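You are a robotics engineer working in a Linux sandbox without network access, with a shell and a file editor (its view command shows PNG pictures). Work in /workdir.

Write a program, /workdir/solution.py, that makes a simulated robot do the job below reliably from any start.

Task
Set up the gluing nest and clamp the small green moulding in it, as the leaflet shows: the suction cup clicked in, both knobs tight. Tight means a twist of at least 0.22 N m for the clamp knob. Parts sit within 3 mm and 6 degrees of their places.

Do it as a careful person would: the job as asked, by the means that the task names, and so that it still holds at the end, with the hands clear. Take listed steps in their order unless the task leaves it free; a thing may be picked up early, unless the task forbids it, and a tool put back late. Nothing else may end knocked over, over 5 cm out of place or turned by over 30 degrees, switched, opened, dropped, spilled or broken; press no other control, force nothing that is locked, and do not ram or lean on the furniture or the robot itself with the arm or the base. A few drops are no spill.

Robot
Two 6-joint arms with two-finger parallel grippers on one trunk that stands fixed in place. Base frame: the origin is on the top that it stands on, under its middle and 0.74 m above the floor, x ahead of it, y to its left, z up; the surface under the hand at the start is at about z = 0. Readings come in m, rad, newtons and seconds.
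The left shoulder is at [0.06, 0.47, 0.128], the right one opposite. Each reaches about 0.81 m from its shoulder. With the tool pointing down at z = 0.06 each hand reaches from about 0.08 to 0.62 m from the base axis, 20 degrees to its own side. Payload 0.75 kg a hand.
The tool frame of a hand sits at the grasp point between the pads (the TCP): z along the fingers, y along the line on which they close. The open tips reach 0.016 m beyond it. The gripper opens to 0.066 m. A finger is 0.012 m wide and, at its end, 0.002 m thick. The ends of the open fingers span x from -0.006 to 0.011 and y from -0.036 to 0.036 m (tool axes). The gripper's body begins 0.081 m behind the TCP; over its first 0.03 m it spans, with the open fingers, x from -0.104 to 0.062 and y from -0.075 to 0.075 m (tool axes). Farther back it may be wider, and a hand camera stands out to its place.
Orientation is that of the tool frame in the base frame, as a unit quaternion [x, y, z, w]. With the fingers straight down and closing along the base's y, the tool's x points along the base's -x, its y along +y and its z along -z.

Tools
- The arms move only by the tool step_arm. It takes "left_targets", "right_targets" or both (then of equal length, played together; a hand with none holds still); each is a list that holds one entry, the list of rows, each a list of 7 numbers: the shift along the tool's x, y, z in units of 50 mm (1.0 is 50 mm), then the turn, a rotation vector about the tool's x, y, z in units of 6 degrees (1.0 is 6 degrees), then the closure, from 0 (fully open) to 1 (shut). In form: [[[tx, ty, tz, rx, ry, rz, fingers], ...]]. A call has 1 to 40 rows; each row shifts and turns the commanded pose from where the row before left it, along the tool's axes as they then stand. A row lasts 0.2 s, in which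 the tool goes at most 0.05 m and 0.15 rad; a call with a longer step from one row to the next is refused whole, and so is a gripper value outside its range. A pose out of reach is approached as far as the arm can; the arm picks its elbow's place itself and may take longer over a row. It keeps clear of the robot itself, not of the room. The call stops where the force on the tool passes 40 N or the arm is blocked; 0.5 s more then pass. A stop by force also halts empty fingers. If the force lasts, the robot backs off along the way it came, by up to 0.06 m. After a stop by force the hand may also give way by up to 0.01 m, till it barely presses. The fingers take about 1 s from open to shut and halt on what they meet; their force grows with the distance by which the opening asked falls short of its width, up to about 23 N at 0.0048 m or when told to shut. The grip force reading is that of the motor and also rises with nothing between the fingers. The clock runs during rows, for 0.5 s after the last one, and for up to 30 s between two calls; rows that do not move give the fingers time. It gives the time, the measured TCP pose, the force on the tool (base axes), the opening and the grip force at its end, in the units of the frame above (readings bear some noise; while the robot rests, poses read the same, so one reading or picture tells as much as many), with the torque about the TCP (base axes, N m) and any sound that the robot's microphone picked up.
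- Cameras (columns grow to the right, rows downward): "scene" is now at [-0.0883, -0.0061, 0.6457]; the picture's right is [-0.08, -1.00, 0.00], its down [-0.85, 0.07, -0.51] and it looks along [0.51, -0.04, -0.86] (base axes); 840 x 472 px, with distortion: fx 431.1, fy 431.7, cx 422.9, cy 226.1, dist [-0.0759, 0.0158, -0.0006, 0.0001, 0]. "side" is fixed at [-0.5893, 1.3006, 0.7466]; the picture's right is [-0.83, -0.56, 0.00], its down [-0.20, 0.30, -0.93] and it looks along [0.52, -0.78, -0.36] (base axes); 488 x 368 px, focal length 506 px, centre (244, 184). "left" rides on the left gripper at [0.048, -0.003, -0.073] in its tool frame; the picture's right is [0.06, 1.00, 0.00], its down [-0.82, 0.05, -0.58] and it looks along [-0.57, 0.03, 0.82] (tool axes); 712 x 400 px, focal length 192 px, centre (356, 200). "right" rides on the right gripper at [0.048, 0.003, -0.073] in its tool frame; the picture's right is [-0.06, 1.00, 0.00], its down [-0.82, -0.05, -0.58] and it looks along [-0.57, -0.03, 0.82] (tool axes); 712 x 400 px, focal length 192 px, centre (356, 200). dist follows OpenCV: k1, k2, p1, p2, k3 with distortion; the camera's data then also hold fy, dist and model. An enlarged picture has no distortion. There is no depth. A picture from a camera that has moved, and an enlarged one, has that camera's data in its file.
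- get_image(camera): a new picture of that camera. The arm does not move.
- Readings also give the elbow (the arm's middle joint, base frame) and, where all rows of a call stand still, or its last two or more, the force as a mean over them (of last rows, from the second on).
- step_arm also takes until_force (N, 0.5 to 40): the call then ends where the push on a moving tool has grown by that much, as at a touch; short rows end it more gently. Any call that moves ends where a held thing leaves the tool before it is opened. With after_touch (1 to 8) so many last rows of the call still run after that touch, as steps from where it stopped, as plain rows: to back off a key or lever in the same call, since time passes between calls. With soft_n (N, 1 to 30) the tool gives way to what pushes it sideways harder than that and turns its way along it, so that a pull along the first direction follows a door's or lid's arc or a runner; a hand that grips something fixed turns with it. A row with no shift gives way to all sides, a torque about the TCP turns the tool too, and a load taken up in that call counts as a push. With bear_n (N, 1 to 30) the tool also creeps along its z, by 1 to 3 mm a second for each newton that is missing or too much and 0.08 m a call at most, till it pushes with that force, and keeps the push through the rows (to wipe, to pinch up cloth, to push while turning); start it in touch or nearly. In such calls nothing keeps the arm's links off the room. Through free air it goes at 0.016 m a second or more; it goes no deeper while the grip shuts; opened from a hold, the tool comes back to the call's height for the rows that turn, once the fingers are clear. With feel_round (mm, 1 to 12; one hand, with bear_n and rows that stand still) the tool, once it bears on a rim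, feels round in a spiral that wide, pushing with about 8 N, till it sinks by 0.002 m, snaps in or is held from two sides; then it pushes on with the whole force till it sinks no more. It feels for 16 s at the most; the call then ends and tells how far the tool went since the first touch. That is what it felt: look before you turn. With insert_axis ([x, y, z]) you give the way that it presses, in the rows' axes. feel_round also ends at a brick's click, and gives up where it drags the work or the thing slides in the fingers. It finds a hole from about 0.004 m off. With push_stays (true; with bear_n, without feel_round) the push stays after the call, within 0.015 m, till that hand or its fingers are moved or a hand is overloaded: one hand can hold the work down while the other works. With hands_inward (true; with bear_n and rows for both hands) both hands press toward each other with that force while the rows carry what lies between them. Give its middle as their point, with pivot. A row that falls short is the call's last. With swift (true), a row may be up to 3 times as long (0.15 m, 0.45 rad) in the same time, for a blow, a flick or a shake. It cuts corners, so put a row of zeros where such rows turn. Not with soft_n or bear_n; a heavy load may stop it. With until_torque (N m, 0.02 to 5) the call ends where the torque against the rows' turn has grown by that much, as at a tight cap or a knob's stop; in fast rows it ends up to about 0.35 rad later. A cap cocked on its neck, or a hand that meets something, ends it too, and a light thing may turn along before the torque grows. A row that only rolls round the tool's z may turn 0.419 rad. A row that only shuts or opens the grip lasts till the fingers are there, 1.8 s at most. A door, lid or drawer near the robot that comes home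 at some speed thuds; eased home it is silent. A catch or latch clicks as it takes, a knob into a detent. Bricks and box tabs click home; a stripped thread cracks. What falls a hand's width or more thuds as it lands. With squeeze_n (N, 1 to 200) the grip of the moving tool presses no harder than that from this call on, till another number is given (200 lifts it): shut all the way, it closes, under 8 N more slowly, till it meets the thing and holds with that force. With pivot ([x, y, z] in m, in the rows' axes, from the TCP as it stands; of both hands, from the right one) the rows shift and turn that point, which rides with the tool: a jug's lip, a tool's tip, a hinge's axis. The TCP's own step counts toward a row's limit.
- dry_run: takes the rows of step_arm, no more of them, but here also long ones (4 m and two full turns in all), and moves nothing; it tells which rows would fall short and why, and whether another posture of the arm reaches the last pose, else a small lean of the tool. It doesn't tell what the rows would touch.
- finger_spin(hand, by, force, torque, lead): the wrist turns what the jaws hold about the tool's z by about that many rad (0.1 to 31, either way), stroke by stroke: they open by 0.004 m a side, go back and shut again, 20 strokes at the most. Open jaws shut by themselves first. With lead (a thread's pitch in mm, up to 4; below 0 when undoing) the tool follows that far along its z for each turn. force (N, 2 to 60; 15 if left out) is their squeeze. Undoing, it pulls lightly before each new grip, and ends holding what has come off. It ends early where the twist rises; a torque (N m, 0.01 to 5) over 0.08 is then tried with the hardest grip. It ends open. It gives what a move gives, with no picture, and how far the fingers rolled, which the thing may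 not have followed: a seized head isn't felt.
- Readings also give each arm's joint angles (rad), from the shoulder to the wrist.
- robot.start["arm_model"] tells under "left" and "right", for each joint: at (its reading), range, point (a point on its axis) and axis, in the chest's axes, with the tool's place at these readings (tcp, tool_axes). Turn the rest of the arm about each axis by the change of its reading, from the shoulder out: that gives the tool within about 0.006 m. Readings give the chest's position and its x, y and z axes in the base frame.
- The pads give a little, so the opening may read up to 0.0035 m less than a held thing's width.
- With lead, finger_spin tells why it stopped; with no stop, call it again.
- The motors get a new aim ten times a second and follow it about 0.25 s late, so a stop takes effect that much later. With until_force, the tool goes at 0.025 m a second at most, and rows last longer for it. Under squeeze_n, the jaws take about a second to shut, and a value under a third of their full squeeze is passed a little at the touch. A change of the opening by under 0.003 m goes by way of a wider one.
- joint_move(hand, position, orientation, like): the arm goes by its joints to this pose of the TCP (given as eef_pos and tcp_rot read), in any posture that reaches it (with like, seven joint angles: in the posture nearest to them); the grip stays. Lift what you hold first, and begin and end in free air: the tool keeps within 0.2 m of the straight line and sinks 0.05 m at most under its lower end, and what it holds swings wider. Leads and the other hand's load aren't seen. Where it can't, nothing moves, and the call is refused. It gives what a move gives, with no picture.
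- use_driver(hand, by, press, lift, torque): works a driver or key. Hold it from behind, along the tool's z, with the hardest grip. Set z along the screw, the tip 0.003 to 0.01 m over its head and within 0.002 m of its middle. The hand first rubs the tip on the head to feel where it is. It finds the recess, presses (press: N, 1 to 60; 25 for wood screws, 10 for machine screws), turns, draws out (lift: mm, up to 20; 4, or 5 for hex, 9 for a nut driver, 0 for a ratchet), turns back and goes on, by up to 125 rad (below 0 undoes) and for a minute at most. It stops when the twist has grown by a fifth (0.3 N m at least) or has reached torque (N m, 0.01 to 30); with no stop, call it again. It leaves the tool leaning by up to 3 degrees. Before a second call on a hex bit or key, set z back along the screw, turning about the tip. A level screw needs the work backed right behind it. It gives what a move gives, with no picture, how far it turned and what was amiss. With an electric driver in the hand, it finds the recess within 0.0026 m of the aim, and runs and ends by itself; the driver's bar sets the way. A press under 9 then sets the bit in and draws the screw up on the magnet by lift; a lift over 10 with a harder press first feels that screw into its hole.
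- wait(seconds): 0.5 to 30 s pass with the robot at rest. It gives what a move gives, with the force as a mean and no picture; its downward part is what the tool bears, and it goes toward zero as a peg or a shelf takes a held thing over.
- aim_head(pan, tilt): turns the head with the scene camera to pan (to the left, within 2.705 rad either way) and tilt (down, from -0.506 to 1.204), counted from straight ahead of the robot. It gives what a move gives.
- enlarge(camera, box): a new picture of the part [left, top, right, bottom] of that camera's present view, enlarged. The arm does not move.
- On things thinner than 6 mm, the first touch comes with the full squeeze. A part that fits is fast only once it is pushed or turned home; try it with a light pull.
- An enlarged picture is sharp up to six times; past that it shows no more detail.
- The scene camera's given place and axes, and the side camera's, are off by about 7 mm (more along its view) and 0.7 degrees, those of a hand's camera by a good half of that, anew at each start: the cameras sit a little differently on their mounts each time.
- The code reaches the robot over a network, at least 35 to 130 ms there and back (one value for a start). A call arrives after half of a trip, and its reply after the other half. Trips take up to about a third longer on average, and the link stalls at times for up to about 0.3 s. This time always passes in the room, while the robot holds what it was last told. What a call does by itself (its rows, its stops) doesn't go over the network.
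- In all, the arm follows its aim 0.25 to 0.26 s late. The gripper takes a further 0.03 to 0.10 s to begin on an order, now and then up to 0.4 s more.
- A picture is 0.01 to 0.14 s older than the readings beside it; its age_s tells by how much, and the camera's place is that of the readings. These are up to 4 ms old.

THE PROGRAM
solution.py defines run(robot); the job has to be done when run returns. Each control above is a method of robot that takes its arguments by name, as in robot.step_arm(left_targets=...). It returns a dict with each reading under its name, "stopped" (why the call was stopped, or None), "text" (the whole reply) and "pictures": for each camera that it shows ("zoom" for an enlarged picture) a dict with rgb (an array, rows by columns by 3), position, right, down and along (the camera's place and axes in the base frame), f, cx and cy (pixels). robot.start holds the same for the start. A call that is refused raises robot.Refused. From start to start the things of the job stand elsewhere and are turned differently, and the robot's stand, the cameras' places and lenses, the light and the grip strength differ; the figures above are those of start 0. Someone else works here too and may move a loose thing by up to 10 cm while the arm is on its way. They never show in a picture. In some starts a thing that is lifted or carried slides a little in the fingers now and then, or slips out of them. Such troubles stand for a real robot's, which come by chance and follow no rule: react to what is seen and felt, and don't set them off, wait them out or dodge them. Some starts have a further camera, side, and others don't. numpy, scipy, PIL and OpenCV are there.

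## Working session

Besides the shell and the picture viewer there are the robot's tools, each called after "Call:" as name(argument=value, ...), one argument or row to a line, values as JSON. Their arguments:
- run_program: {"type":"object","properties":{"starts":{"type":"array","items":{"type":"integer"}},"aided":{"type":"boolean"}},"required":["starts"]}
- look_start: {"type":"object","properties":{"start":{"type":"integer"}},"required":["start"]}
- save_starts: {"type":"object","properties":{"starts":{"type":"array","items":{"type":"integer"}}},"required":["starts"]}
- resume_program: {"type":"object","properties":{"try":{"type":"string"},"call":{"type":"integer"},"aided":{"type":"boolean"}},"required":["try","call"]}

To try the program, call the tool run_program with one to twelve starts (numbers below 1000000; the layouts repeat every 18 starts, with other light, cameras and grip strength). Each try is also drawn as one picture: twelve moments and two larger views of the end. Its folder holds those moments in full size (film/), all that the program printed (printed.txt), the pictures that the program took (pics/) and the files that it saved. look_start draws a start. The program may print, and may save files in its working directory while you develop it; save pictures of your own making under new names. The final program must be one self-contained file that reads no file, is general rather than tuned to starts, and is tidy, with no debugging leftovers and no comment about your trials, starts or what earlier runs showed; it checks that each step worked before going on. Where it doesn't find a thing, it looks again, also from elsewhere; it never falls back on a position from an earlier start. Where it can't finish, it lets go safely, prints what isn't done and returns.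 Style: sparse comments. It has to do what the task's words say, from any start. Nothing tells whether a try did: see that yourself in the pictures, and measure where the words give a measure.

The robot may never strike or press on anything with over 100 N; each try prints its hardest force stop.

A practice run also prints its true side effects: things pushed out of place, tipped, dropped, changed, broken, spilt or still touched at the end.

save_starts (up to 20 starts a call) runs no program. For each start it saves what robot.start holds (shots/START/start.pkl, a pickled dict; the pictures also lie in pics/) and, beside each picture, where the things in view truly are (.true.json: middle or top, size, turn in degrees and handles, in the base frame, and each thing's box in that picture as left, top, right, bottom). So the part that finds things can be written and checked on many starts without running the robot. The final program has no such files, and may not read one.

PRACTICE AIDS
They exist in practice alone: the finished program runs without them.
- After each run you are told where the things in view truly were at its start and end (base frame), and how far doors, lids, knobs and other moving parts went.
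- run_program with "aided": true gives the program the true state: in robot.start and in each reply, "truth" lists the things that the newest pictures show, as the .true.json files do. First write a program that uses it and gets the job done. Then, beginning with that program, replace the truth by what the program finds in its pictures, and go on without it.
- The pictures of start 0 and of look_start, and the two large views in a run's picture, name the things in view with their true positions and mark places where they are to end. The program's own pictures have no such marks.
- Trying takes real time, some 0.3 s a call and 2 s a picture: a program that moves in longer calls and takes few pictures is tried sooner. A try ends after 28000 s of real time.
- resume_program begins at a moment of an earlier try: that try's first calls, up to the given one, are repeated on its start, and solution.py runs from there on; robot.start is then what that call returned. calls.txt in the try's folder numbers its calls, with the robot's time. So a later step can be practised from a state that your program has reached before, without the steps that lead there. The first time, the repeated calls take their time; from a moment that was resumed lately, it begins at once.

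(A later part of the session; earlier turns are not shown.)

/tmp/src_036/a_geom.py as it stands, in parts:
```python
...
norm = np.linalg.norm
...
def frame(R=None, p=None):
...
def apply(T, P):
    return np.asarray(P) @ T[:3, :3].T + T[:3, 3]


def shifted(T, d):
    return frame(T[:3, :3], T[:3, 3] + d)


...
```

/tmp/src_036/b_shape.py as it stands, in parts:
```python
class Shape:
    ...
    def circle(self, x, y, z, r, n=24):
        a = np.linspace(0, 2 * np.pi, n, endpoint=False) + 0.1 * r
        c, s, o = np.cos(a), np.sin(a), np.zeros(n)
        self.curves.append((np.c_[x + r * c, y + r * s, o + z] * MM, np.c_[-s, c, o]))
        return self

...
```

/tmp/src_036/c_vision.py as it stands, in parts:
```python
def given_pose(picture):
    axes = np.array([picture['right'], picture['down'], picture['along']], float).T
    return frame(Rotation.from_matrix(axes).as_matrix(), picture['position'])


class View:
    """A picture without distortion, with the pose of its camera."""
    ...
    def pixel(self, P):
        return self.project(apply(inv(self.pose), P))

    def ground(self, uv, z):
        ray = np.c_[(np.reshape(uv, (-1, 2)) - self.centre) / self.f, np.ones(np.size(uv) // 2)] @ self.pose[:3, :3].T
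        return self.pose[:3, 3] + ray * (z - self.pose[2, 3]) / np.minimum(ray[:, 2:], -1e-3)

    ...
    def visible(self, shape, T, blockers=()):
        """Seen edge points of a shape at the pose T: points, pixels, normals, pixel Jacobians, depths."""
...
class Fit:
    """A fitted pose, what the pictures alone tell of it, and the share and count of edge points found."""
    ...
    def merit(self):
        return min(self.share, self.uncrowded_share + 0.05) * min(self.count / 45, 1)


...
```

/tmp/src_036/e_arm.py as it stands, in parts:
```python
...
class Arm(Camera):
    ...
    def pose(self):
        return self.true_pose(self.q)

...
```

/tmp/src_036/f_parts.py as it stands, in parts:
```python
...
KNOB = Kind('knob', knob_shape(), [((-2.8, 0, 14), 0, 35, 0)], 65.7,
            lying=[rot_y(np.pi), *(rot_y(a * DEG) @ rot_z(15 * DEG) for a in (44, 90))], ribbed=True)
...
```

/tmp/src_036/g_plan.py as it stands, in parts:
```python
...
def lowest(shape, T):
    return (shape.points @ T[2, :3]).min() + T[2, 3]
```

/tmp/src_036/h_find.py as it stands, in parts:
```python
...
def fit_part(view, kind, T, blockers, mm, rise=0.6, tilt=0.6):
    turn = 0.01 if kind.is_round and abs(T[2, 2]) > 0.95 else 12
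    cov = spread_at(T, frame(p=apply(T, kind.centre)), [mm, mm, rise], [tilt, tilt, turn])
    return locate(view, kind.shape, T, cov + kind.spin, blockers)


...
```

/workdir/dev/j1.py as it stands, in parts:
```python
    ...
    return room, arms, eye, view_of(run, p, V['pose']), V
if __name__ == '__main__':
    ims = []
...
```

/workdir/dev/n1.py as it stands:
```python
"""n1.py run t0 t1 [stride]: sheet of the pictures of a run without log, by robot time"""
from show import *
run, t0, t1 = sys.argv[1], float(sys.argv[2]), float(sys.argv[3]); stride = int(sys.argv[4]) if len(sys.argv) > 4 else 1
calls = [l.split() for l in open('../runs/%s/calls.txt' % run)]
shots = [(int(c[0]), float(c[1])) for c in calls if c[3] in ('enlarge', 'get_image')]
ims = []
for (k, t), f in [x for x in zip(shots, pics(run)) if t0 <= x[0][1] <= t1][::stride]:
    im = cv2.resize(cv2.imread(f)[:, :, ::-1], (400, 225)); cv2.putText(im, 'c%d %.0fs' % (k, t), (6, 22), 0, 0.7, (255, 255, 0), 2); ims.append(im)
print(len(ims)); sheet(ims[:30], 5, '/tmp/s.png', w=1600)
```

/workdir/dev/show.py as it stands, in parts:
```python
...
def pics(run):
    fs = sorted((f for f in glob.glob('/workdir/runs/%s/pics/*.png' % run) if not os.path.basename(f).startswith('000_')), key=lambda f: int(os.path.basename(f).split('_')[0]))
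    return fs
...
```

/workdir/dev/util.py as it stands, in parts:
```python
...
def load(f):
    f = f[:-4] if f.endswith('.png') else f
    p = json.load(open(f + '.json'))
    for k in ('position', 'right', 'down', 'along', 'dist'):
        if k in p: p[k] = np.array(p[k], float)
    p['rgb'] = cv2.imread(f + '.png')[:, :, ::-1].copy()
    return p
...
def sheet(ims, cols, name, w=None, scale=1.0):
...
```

View /tmp/s.png

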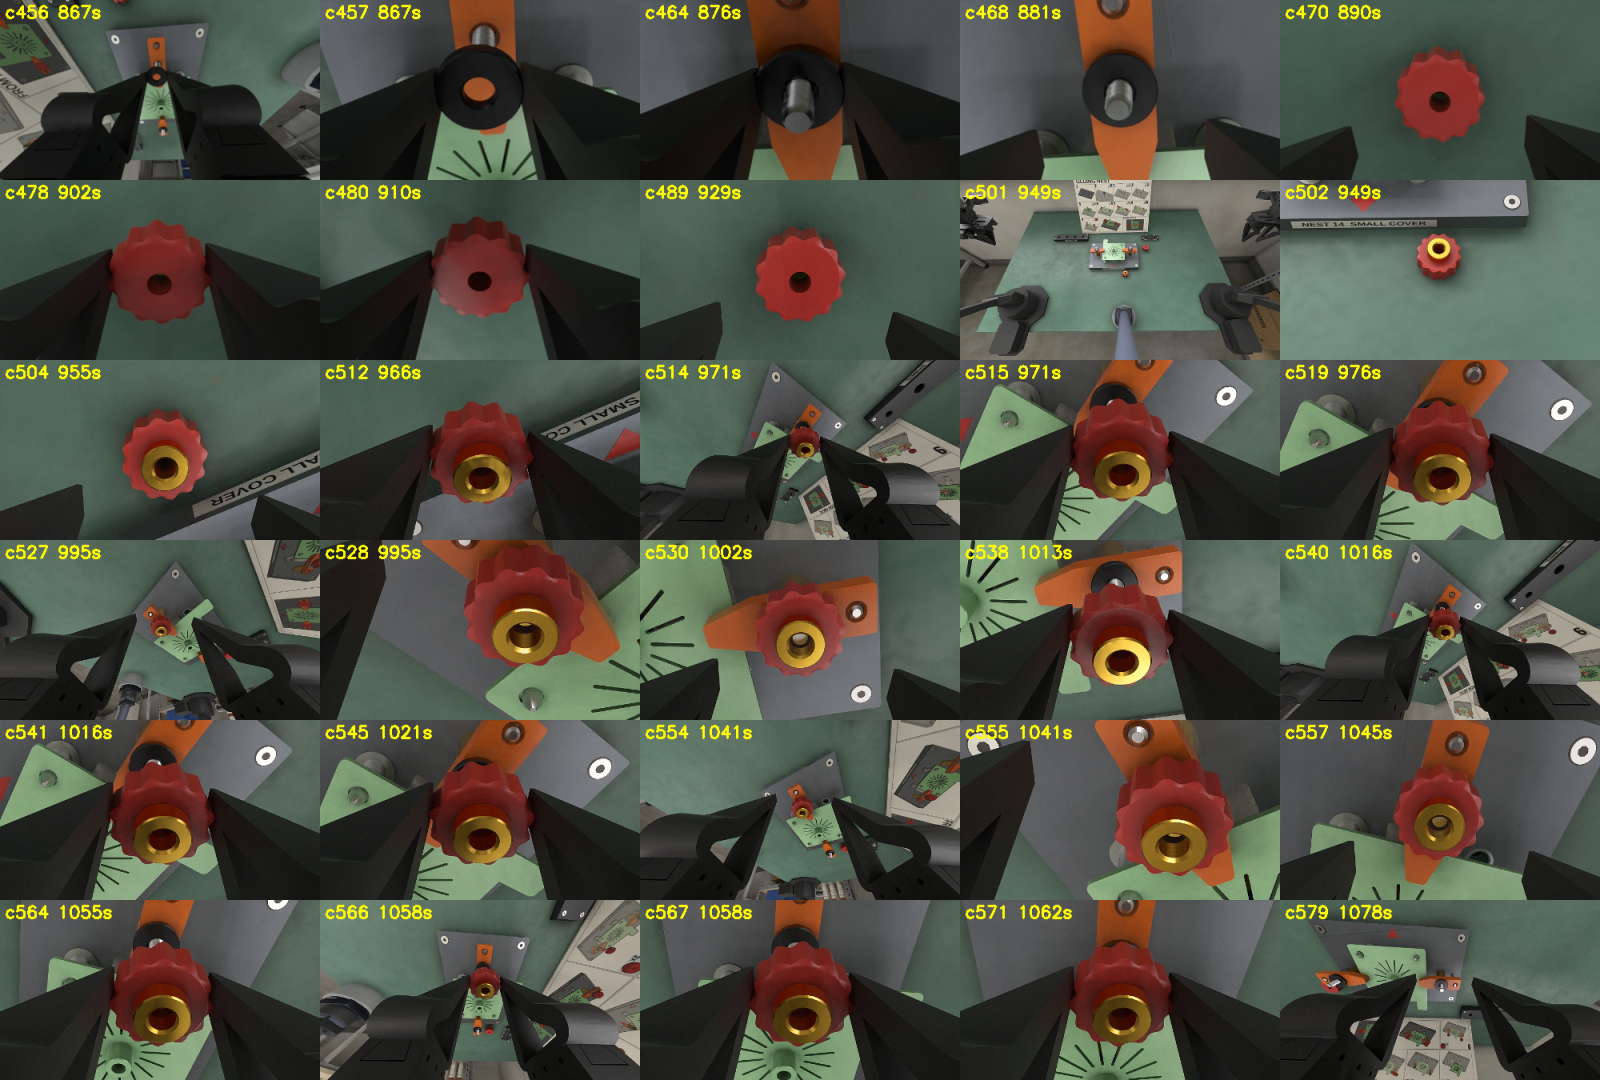

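```bash
cd /workdir; sed -n '/^def turned_shape/,/^def pin_shape/p;/^def knob_shape/,/^def stand_shape/p' src/d_models.py; cd dev; cat > n2.py <<'EOF'
from j1 import *
def shot(run, call):
    calls = [l.split() for l in open('../runs/%s/calls.txt' % run)]
    ks = [int(c[0]) for c in calls if c[3] in ('enlarge', 'get_image')]
    d = load(pics(run)[ks.index(call)]); return View(d, given_pose(d))
def red_middle(v):
    rgb = v.rgb.astype(float); m = np.uint8((rgb[..., 0] > 1.8 * rgb[..., 1]) & (rgb[..., 0] > 1.8 * rgb[..., 2]) & (rgb[..., 1] < 1.35 * rgb[..., 2]))
    _, lab, st, cen = cv2.connectedComponentsWithStats(m); return cen[1 + st[1:, 4].argmax()]
if __name__ == '__main__':
    ims = []
    for call in (502, 504, 470, 489, 609, 661):
        v = shot('036_start81', call); uv = red_middle(v); out = []
        for rest in KNOB.rests[:2]:
            mid = apply(rest, KNOB.shape.middle); T = frame(p=v.ground(uv, mid[2])[0]) @ shifted(rest, -mid)
            f = max((fit_part(v, KNOB, T, [], 5, 4, 3) for _ in range(4)), key=Fit.merit)
            out.append('%.2f (share %.2f n %d z %.1f)' % (f.merit(), f.share, f.count, lowest(KNOB.shape, f.pose) * 1e3))
            im = v.rgb.copy()
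            for u in v.visible(KNOB.shape, f.pose)[1]: cv2.circle(im, tuple(map(int, u)), 2, (0, 255, 255), -1)
            c = v.pixel(apply(f.pose, KNOB.centre)).astype(int); r = int(v.f * 0.026 / norm(f.pose[:3, 3] - v.pose[:3, 3]))
            ims.append(cv2.resize(im[max(c[1] - r, 0):c[1] + r, max(c[0] - r, 0):c[0] + r], (380, 380)))
        print(call, out)
    sheet(ims, 4, '/tmp/s.png', w=1400)
EOF
OMP_NUM_THREADS=1 python3 n2.py; cp /tmp/s.png /tmp/s1.png; python3 n1.py 036_start79 0 2000 6; grep -v -E "step_arm$|enlarge$" ../runs/036_start79/calls.txt
```

```text
def turned_shape(profile, rims, flanks):
    s = Shape().lathe(0, 0, profile)
    for r, z in rims:
        s.circle(0, 0, z, r, 30 if r > 6 else 16)
    for a, b, n in flanks:
        s.flank(0, 0, a, b, n)
    return s


def pin_shape():
def knob_shape():
    s = Shape().lathe(0, 0, [(9, 0), (9, 9), (15.6, 9), (15.6, 23.5)]).circle(0, 0, 23.5, 4.3).circle(0, 0, 23.5, 15.4, 30)
    a = np.arange(49) * np.pi / 24
    star = np.c_[np.cos(a), np.sin(a)] * (16.9 + 1.1 * np.cos(12 * a))[:, None]
    for p, q in zip(star, star[1:]):
        s.line((*p, 22.9), (*q, 22.9), 1).line((*p, 9), (*q, 9), 1)
    for p in star[:48:4]:
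        s.line((*p, 10), (*p, 22), 4)
        s.skin.append(np.array([(*p, 9), (*p, 16), (*p, 22.9)]) * MM)
    return s.flank(0, 0, (9, 1), (9, 8), 4).circle(0, 0, 0, 9).circle(0, 0, 0, 4.3).finish()


def stand_shape(depth, width, height, screw):
502 ['0.77 (share 0.77 n 131 z -0.1)', '0.75 (share 0.75 n 139 z 5.4)']
504 ['0.76 (share 0.76 n 126 z -12.3)', '0.80 (share 0.80 n 144 z -5.0)']
470 ['0.79 (share 0.79 n 130 z -1.9)', '0.54 (share 0.54 n 97 z 6.3)']
489 ['0.85 (share 0.85 n 140 z -4.8)', '0.57 (share 0.57 n 101 z 3.3)']
609 ['0.78 (share 0.78 n 129 z -1.2)', '0.53 (share 0.53 n 94 z 6.9)']
661 ['0.87 (share 0.87 n 144 z -5.1)', '0.58 (share 0.58 n 102 z 3.0)']
54
1 1.2 s joint_move
2 3.7 s joint_move
3 5.0 s aim_head
4 5.1 s get_image
476 1026.2 s joint_move
710 1495.8 s joint_move
774 1633.2 s joint_move
```

View /tmp/s1.png

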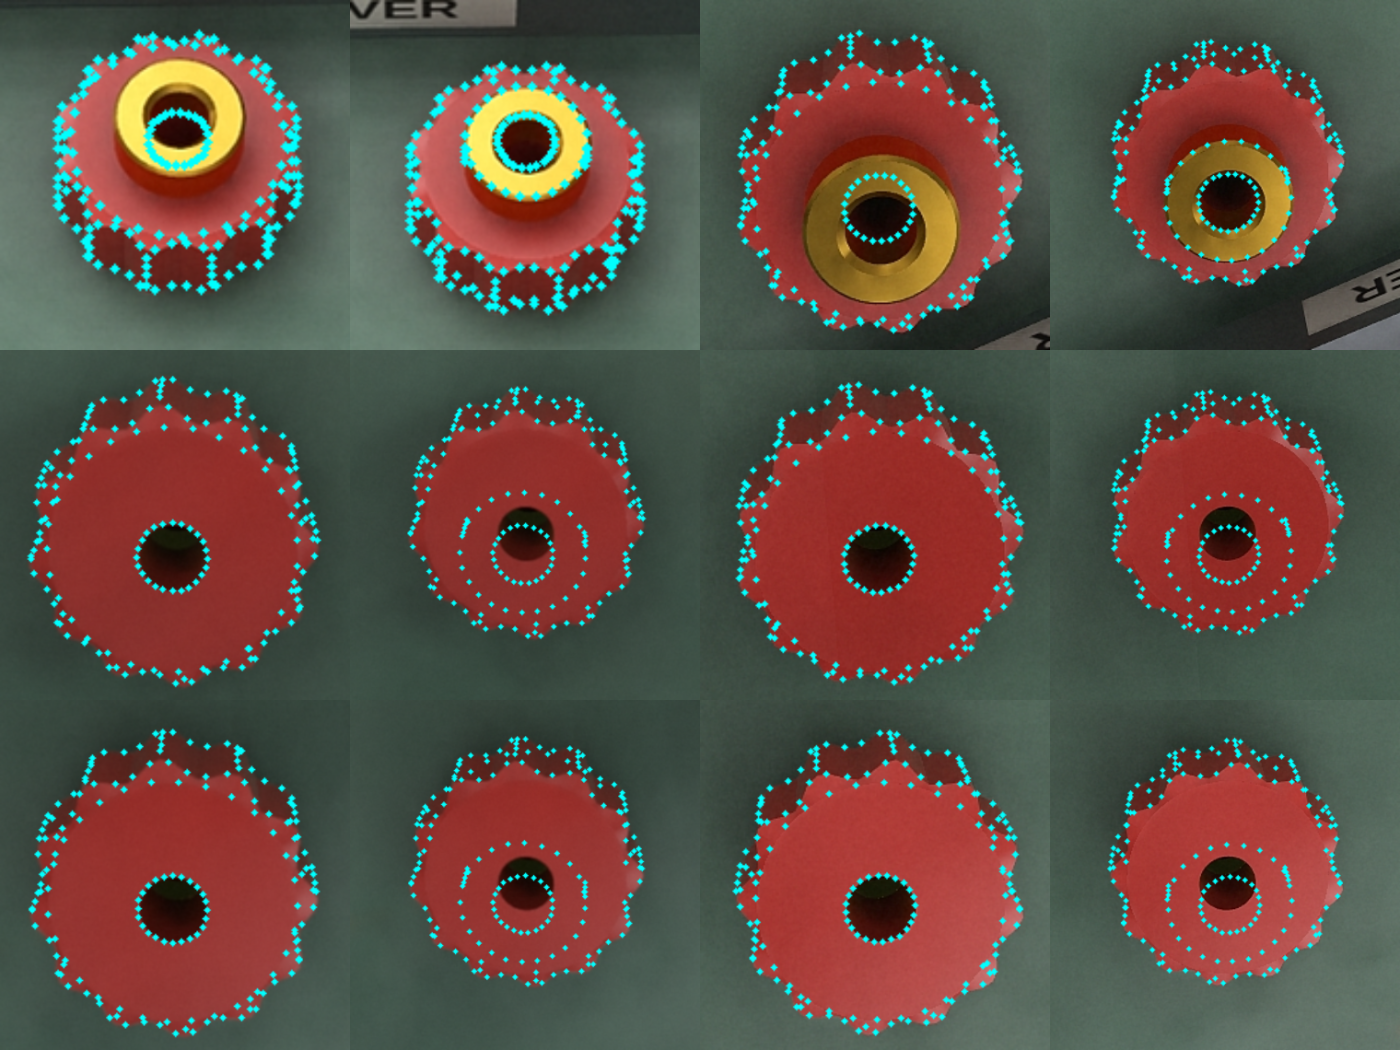

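View /tmp/s.png

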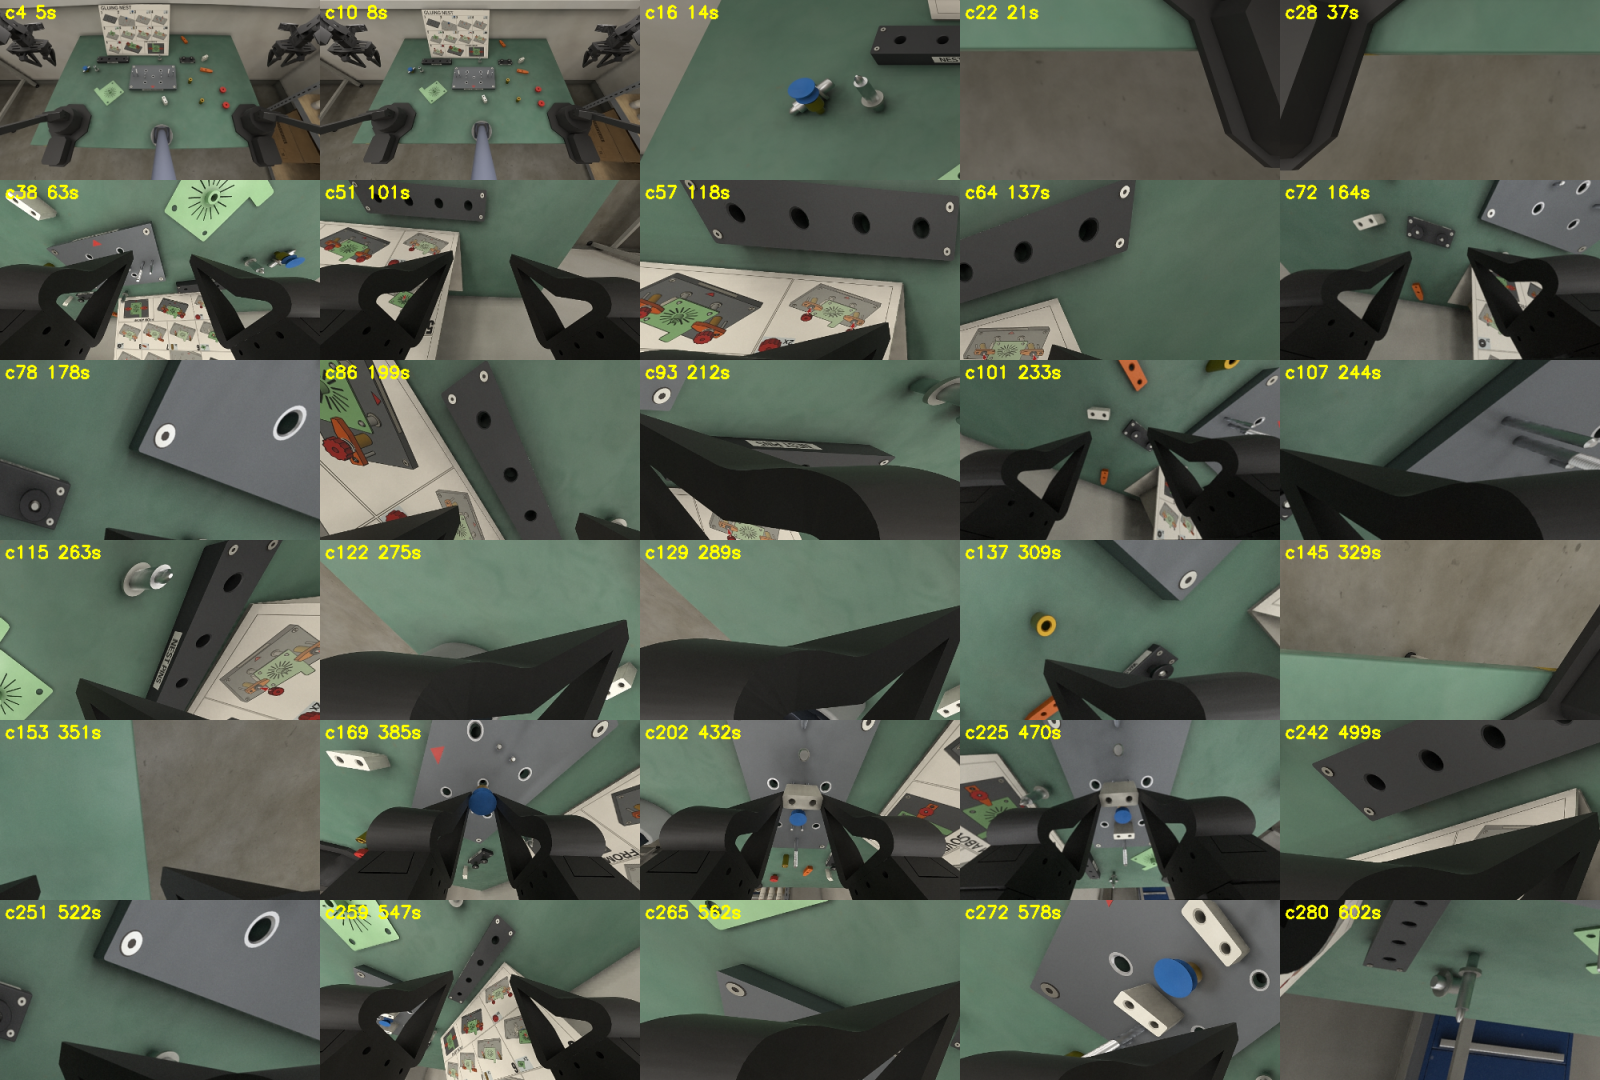

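```bash
cd /workdir; md5sum solution.py /tmp/solution_036.py; diff -r src /tmp/src_036 && echo same; wc -l src/*
```

```text
ef0bf1c62361cfb9f842b15a03b2d8a9  solution.py
ef0bf1c62361cfb9f842b15a03b2d8a9  /tmp/solution_036.py
same
  101 src/a_geom.py
  127 src/b_shape.py
  197 src/c_vision.py
  171 src/d_models.py
  274 src/e_arm.py
  113 src/f_parts.py
  272 src/g_plan.py
  191 src/h_find.py
  482 src/i_job.py
 1928 total
```

```bash
cd /workdir; cat src/f_parts.py src/h_find.py
```

```text
class Kind:
    """A sort of part: its shape, the turns that map it on itself, how it can rest and where it can be gripped."""

    def __init__(self, name, shape, grips, entry, is_round=True, flips=(), lying=(), ribbed=False):
        self.name, self.shape, self.is_round, self.entry = name, shape, is_round, entry * MM
        self.height = shape.points[:, 2].max()
        self.centre = np.array([0, 0, self.height / 2])
        self.spin = spread(0, [0, 0, 11 * ribbed])
        self.inner = shape.middle + 0.7 * (shape.points - shape.middle)
        self.twins = [np.eye(4)] + [frame(R, self.centre - R @ self.centre) for R in flips]
        self.rests, self.leans = ([frame(R, [0, 0, -(shape.points @ R[2]).min()]) for R in turns]
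                                  for turns in ((np.eye(3), *lying), (rot_y(50 * DEG), rot_y(130 * DEG))))
        self.grasps = []
        for point, turn, width, cost in grips:
            for roll, tilt in itertools.product([0] if is_round else [0, np.pi], np.arange(-170, 181, 10) * DEG):
                R = rot_z(turn * DEG + roll) @ DOWN @ rot_y(tilt)
                grasp = Grasp(frame(R, np.array(point) * MM - R @ PINCH), width * MM, cost)
                if min(gap(f, T, shape, np.eye(4)) for f, T in fingers_at(grasp.pose, grasp.width)) > -0.9 * MM:
                    self.grasps.append(grasp)

    def variants(self, T):
        """All poses that put the part where T does."""
        turns = np.arange(0, 360, 15) * DEG if self.is_round else [0]
        if self.is_round and abs(T[2, 2]) < 0.95:
            level = np.arctan2(T[2, 1], T[2, 0])
            turns = [level + k * np.pi + d * DEG for k in (0, 1) for d in (0, -12, 12)]
        return np.array([T @ frame(rot_z(a)) @ twin for a in turns for twin in self.twins])

    def nearest(self, T, like):
        """The pose that puts the part where T does and is turned the most as `like` is."""
        poses = [T @ twin for twin in self.twins]
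        if self.is_round:
            turns = [P[:3, :3].T @ like[:3, :3] for P in poses]
            poses = [P @ frame(rot_z(np.arctan2(R[1, 0] - R[0, 1], R[0, 0] + R[1, 1]))) for P, R in zip(poses, turns)]
        return max(poses, key=lambda P: np.trace(P[:3, :3].T @ like[:3, :3]))

    def apart(self, A, B):
        """Distance and angle between two poses of the part."""
        A = self.nearest(A, B)
        return norm(apply(A, self.centre) - apply(B, self.centre)), norm(untwist(inv(A) @ B)[3:])

    def sits(self, T, goal, degrees=6):
        x, y, z = apply(T, self.centre) - apply(goal, self.centre)
        highest = (11 if self is KNOB else 3) * MM
        return np.hypot(x, y) < 3 * MM and -6 * MM < z < highest and self.apart(T, goal)[1] < degrees * DEG


class Grasp:
    def __init__(self, pose, width, cost):
        self.pose, self.width, self.cost = pose, width, cost


class Part:
    def __init__(self, kind, pose, sure=True):
        self.kind, self.pose, self.sure = kind, pose, sure
        self.seat, self.fast = None, kind not in (CUP, KNOB)

    @property
    def centre(self):
        return apply(self.pose, self.kind.centre)

    @property
    def body(self):
        return self.kind.shape, self.pose


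def fingers_at(T, opening):
    return [(FINGERS[side], T @ frame(p=[0, side * opening / 2, 0])) for side in (1, -1)]


def gap(a, A, b, B, reach=0.03):
    """The room between the shapes a and b at the poses A and B, up to `reach`."""
    if norm(apply(A, a.middle) - apply(B, b.middle)) > a.radius + b.radius + reach:
        return reach
    rel, least = inv(B) @ A, reach
    for points, solid in ((apply(rel, a.points), b), (apply(inv(rel), b.points), a)):
        points = points[((points > solid.low - reach) & (points < solid.high + reach)).all(1)]
        if len(points):
            least = min(least, solid.distance(points).min())
    return least


HALF_TURNS = rot_x(np.pi), rot_y(np.pi), rot_z(np.pi)
CUP = Kind('suction cup', cup_shape(), [((0, 0, 31), 0, 26, 0), ((0, 0, 19), 0, 17.6, 2)], 0,
           lying=[rot_y(80.2 * DEG), rot_y(np.pi)])
BLOCK = Kind('rest block', block_shape(), [((0, 0, 20), 0, 16, 0), ((0, 0, 20), 90, 40, 0.2)], 12, False, HALF_TURNS,
             [rot_x(np.pi / 2), rot_y(np.pi / 2)])
PIN = Kind('nest pin', pin_shape(), [((0, 0, 32), 0, 14.3, 0), ((0, 0, 40), 0, 14.3, 0.3)], 0, lying=[rot_y(99.4 * DEG)])
MOULDING = Kind('moulding', moulding_shape(), [((0, 0, 11), a, 18, 0) for a in range(0, 180, 15)], 42.5, False)
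SPACER = Kind('spacer', spacer_shape(), [((0, 0, 23), 0, 20, 0)], 65.7, True, HALF_TURNS[1:2], [rot_y(np.pi / 2)])
ASKEW = [((x, 0, 6), turn, 24, 3) for x in (15, -20) for turn in (12, -12)]
STRAP = Kind('strap', strap_shape(), [((3, 0, 6), 0, 22, 0), ((3, 0, 9), 0, 22, 0.8)] + ASKEW, 65.7, False, HALF_TURNS[:1],
             [rot_x(np.pi / 2)])
WASHER = Kind('washer', washer_shape(), [((0, 0, 3), 0, 24, 0), ((0, 0, 4.2), 0, 24, 0.5)], 65.7, True, HALF_TURNS[1:2])
KNOB = Kind('knob', knob_shape(), [((-2.8, 0, 14), 0, 35, 0)], 65.7,
            lying=[rot_y(np.pi), *(rot_y(a * DEG) @ rot_z(15 * DEG) for a in (44, 90))], ribbed=True)


def seat(x, y, z, turn=0):
    return frame(rot_z(turn * DEG), np.array([x, y, z]) * MM)


# The leaflet's steps: a kind and its seats on the plate.
STEPS = [(CUP, [seat(0, 0, -12)]),
         (BLOCK, [seat(0, 48, 0), seat(0, -48, 0)]),
         (PIN, [seat(42, -45, -15), seat(-42, -45, -15), seat(-42, 45, -15)]),
         (MOULDING, [seat(0, 0, 32)]),
         (SPACER, [seat(0, 90, 0), seat(0, -90, 0)]),
         (STRAP, [seat(0, 90, 35, -90), seat(0, -90, 35, 90)]),
         (WASHER, [seat(0, 90, 47), seat(0, -90, 47)]),
         (KNOB, [seat(0, 90, 52), seat(0, -90, 52)])]


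# Finding things: colours give the spots, the edges of a closer picture give the pose.

CELL = 2 * MM
CELLS = np.stack(np.meshgrid(np.arange(-0.2, 0.85, CELL), np.arange(-0.75, 0.75, CELL), 0.0, indexing='ij'), -1)[:, :, 0]


class Chart:
    """A view laid flat on the table, with its colours as they differ from the table's."""

    def __init__(self, view, table_cells, bodies=()):
        Q = apply(inv(view.pose), CELLS)
        self.view, self.uv = view, view.project(Q)
        self.seen = view.within(self.uv) & (Q[..., 2] > 0.02)
        t = np.log(view.sample(cv2.GaussianBlur(view.rgb.astype(np.float32), (0, 0), 0.6), self.uv) + 6)
        sample = t[table_cells & self.seen & self.free_of(bodies)]
        if len(sample) < 100:
            raise Trouble('the table is not in view')
        d = sample - np.median(sample, 0)
        unlike = np.abs(d - d[:, 1:2]).max(1)
        t -= np.median(sample[unlike <= np.median(unlike)], 0)
        self.red, self.light, self.blue = t[..., 0] - t[..., 1], t[..., 1], t[..., 2] - t[..., 1]

    def free_of(self, bodies, margin=2 * MM):
        mask = np.ones(self.view.size[::-1], np.uint8)
        for shape, T in bodies:
            self.view.blot(mask, shape, T, margin)
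        return self.view.sample(mask, self.uv) > 0

    def box(self, mask, depth, width):
        """The middle of the patch of that size that stands out best."""
        size = np.array([width, depth]) / CELL
        inner, outer = (cv2.blur(np.float32(mask & self.seen), tuple(s.astype(int))) for s in (size, size + 24))
        part = size.prod() / (size + 24).prod()
        score = inner - (outer - inner * part) / (1 - part)
        return CELLS[np.unravel_index(score.argmax(), score.shape)].copy()

    def tinted(self, kind):
        red, light, blue = self.red, self.light, self.blue
        grey = (red > 0.08) & (red < 0.5) & (np.abs(blue) < 0.35)
        return {MOULDING: (light > 0.25) & (red < 0.06) & (blue < -0.04), KNOB: (red > 0.8) & (blue > -0.35),
                STRAP: (red > 0.62) & (blue < -0.35), CUP: (red < -0.22) & (blue > 0.3),
                SPACER: (red > 0.05) & (red < 0.7) & (blue < -0.45), BLOCK: grey & (light > 0.15),
                PIN: grey, WASHER: grey & (light < -0.55)}[kind]

    def matches(self, kind, T):
        """Whether a part at T would have its colour in the picture."""
        i, j = ((self.view.ground(self.view.pixel(apply(T, kind.inner)), 0) - CELLS[0, 0])[:, :2] / CELL).astype(int).T
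        return self.tinted(kind)[i.clip(0, CELLS.shape[0] - 1), j.clip(0, CELLS.shape[1] - 1)].mean() > 0.2

    def odd(self):
        """Cells that are lighter or darker than their surroundings."""
        level = np.uint8(np.clip(self.light * 60 + 150, 0, 255))
        return np.abs(level - np.int16(cv2.medianBlur(level, 31))) > 12


def cells_in(polygon):
    corners = np.int32((np.asarray(polygon)[:, :2] - CELLS[0, 0, :2]) / CELL)[:, ::-1]
    return cv2.fillConvexPoly(np.zeros(CELLS.shape[:2], np.uint8), corners.copy(), 1) > 0


def levelled(T, z):
    return frame(rot_z(np.arctan2(T[1, 0], T[0, 0])), [T[0, 3], T[1, 3], z])


def find_room(head):
    """Finds the plate, which fixes the head's true place, then the rest of the furniture."""
    ahead = cells_in([(0.05, -0.35), (0.5, -0.35), (0.5, 0.35), (0.05, 0.35)])
    view = head.look()
    chart = Chart(view, ahead)

    def fitted(name, shape, spot, height, origin, radius, cov, least):
        guess = frame(p=np.r_[view.ground(view.pixel(spot), height)[0, :2], origin])
        fit = locate(head.look(guess[:3, 3], radius), shape, guess, cov, rounds=3)
        say('room', name, fit.share, fit.count, fit.pose[:3, 3] * 1e3, guess[:3, 3] * 1e3)  #dev
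        if fit.share < least:
            raise Trouble('the %s was not found' % name)
        return fit.pose

    spot = chart.box((chart.red > 0.08) & (np.abs(chart.light) < 0.35), 0.18, 0.28)
    seen = fitted('plate', PLATE, spot, 0.012, PLATE_TOP, 0.12, spread(10, [0.8, 0.8, 2]), 0.55)
    plate = levelled(seen, PLATE_TOP)
    view.pose = head.viewpoint = plate @ inv(seen) @ head.viewpoint
    chart = Chart(view, ahead)
    green = (np.abs(chart.red) < 0.08) & (np.abs(chart.blue) < 0.15) & (chart.light < 0.25) & chart.seen
    _, labels, stats, _ = cv2.connectedComponentsWithStats(cv2.morphologyEx(np.uint8(green), cv2.MORPH_OPEN, np.ones((9, 9))))
    points = apply(inv(plate), CELLS[labels == 1 + stats[1:, 4].argmax()])
    (x0, y0), (x1, y1) = np.percentile(points[:, :2], [0.1, 99.9], axis=0)
    x0 = min(x0, -0.11 - plate[0, 3])
    table = apply(plate, [(x, y, -PLATE_TOP) for x, y in ((x0, y0), (x1, y0), (x1, y1), (x0, y1))])
    on_table, flat = cells_in(table) & (CELLS[..., 0] > 0), spread([10, 10, 1], [0.3, 0.3, 2])
    dark = (chart.red > 0.08) & (chart.light < -0.3) & on_table & chart.free_of(TRUNK, 0.025)
    rack = fitted('rack', RACK, chart.box(dark, 0.06, 0.22), 0.01, 0, 0.08, flat, 0.45)
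    dark &= chart.free_of([(RACK, rack)], 6 * MM)
    holder = fitted('washer holder', HOLDER, chart.box(dark, 0.05, 0.106), 0.008, 0, 0.06, flat, 0.35)
    paper = np.uint8((chart.red > 0.08) & (chart.light > 0.25) & on_table)
    _, labels, stats, _ = cv2.connectedComponentsWithStats(cv2.morphologyEx(paper, cv2.MORPH_CLOSE, np.ones((5, 5))))
    card = CELLS[labels == 1 + stats[1:, 4].argmax()]
    foot = np.percentile(card[:, 0], 3)
    middle = np.percentile(card[np.abs(card[:, 0] - foot - 0.02) < 0.02, 1], [3, 97]).mean()
    leaflet = fitted('leaflet', LEAFLET, np.array([foot, middle, 0]), 0, 0, 0.2, flat, 0.4)
    return Room(plate, rack, holder, leaflet, table)


def fit_part(view, kind, T, blockers, mm, rise=0.6, tilt=0.6):
    turn = 0.01 if kind.is_round and abs(T[2, 2]) > 0.95 else 12
    cov = spread_at(T, frame(p=apply(T, kind.centre)), [mm, mm, rise], [tilt, tilt, turn])
    return locate(view, kind.shape, T, cov + kind.spin, blockers)


def guesses(room, kind, view, uv):
    """Groups of poses in which a part may rest that is seen at a pixel."""
    for T in (room.plate @ place for place in dict(STEPS)[kind]):
        if norm(view.pixel(apply(T, kind.centre)) - uv) < view.f * kind.shape.radius / norm(T[:3, 3] - view.pose[:3, 3]):
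            yield [raised(T, height * MM) for height in ((0, 3, 6, 8) if kind is KNOB else (0,))]
    for rest in kind.rests + kind.leans * room.upset:
        turns = [0] if kind.is_round and abs(rest[2, 2]) > 0.95 else np.arange(0, 360, 24) * DEG
        middle = apply(rest, kind.shape.middle)
        for spot in room.spots(view, uv, middle[2]):
            yield [frame(rot_z(a), spot) @ shifted(rest, -middle) for a in turns]


def identify(room, view, kind, groups, blockers, mm, part=None):
    """The best fit from groups of guesses, the likeliest group first; failing those, the part may lean on something."""
    fits, leaders = [], []
    for group in groups:
        fits += [fit_part(view, kind, T, blockers, mm) for T in group]
        leaders.append(max(fits[-len(group):], key=Fit.merit))
        fits.sort(key=Fit.merit, reverse=True)
        fits += [fit_part(view, kind, fit.pose, blockers, mm * k) for fit in fits[:2] for k in (1, 0.4)]
        fits.sort(key=Fit.merit, reverse=True)
        if fits[0].merit() > SURE:
            return fits[0]
    best, starts = fits[0], fits[:2] * 2 + leaders * room.upset
    for rise, tilt in ((1.8, 1.5), (4, 18)):
        looser = max((fit_part(view, kind, fit.pose, blockers, 3, rise, tilt) for fit in starts), key=Fit.merit)
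        propped = tilt < 2 or room.clearance([(kind.shape, looser.pose)], part) < 3 * MM
        if propped and looser.merit() > best.merit() + 0.08:
            best = looser
    return best


def find_parts(room, eye):
    """Looks for the parts whose place is not known. Sure finds are added to the room, doubtful ones to its hints."""
    on_table = cv2.erode(np.uint8(cells_in(room.table)), np.ones((11, 11))) > 0
    chart = Chart(eye.look(), on_table, room.bodies() + eye.blockers())
    ground = on_table & chart.seen & chart.free_of(room.furniture + eye.blockers(), 4 * MM) & chart.free_of(TRUNK, 0.025)
    bare = chart.free_of(room.stands, 3 * MM)
    for kind in (MOULDING, KNOB, STRAP, CUP, SPACER, BLOCK, PIN, WASHER):
        if kind is WASHER and room.lacks(kind):
            search_holder(room, eye)
        if not room.lacks(kind):
            continue
        mask = chart.tinted(kind) * np.where(bare, 1, 0.4 * chart.odd() if kind in (PIN, WASHER) else 0.6) * ground
        doubtful = []
        for _ in range(room.lacks(kind) + 5):
            free = chart.free_of(room.blockers() + [(kind.shape, fit.pose) for fit in doubtful], 3 * MM)
            density = cv2.GaussianBlur(np.float32(mask * free), (0, 0), 0.35 * kind.shape.radius / CELL)
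            cell = np.unravel_index(density.argmax(), density.shape)
            if density[cell] < (0.25 if len(doubtful) >= room.lacks(kind) else 0.08) or not room.lacks(kind):
                break
            view = eye.look(chart.view.ground(chart.uv[cell], 0.02)[0], kind.shape.radius + 0.02)
            fit = identify(room, view, kind, guesses(room, kind, chart.view, chart.uv[cell]),
                           room.bodies() + eye.blockers(), 0.3 * kind.shape.radius / MM)
            say('seed', kind.name, CELLS[cell][:2] * 1e3, float(density[cell]), fit.share, fit.count, fit.pose[2, 2:] * [1, 1e3])  #dev
            merit = fit.merit() * (chart.matches(kind, fit.pose) or fit.merit() > SURE + 0.04)
            if merit > SURE:
                room.add(kind, fit)
            elif merit > LIKELY and room.is_credible(kind, fit.pose):
                doubtful.append(fit)
            mask[norm(CELLS - CELLS[cell], axis=2) < 0.7 * kind.shape.radius] = 0
        room.hints += [(kind, fit) for fit in doubtful]


def search_holder(room, eye):
    """Washers hardly differ in colour from their holder, so all of it is searched."""
    def vacant(T):
        return all(norm((part.centre - T[:3, 3])[:2]) > 0.02 for part in room.parts)

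    view = eye.look(apply(room.holder, [0, 0, 0.02]), 0.05)
    pegs = [seat(0, y, 24) for y in (-25, 25)]
    deck = [seat(x, y, 12) for y in (-44, -10, 10, 44) for x in (-8, 8)]
    leaning = [P @ frame(rot_z(a)) @ frame(rot_y(0.55), [0.017, 0, -0.006]) for P in pegs for a in np.arange(8) * np.pi / 4]
    for groups, mm in (([pegs[:1]], 1), ([pegs[1:]], 1), ([deck, leaning], 6), ([deck, leaning], 6)):
        groups = [[room.holder @ T for T in group if vacant(room.holder @ T)] for group in groups]
        if room.lacks(WASHER) and all(groups):
            fit = identify(room, view, WASHER, groups, room.blockers() + eye.blockers(), mm)
            say('holder', mm, fit.share, fit.count, (inv(room.holder) @ fit.pose)[:3, 3] * 1e3, fit.pose[2, 2])  #dev
            if fit.merit() > LIKELY and vacant(fit.pose):
                room.add(WASHER, fit)
```

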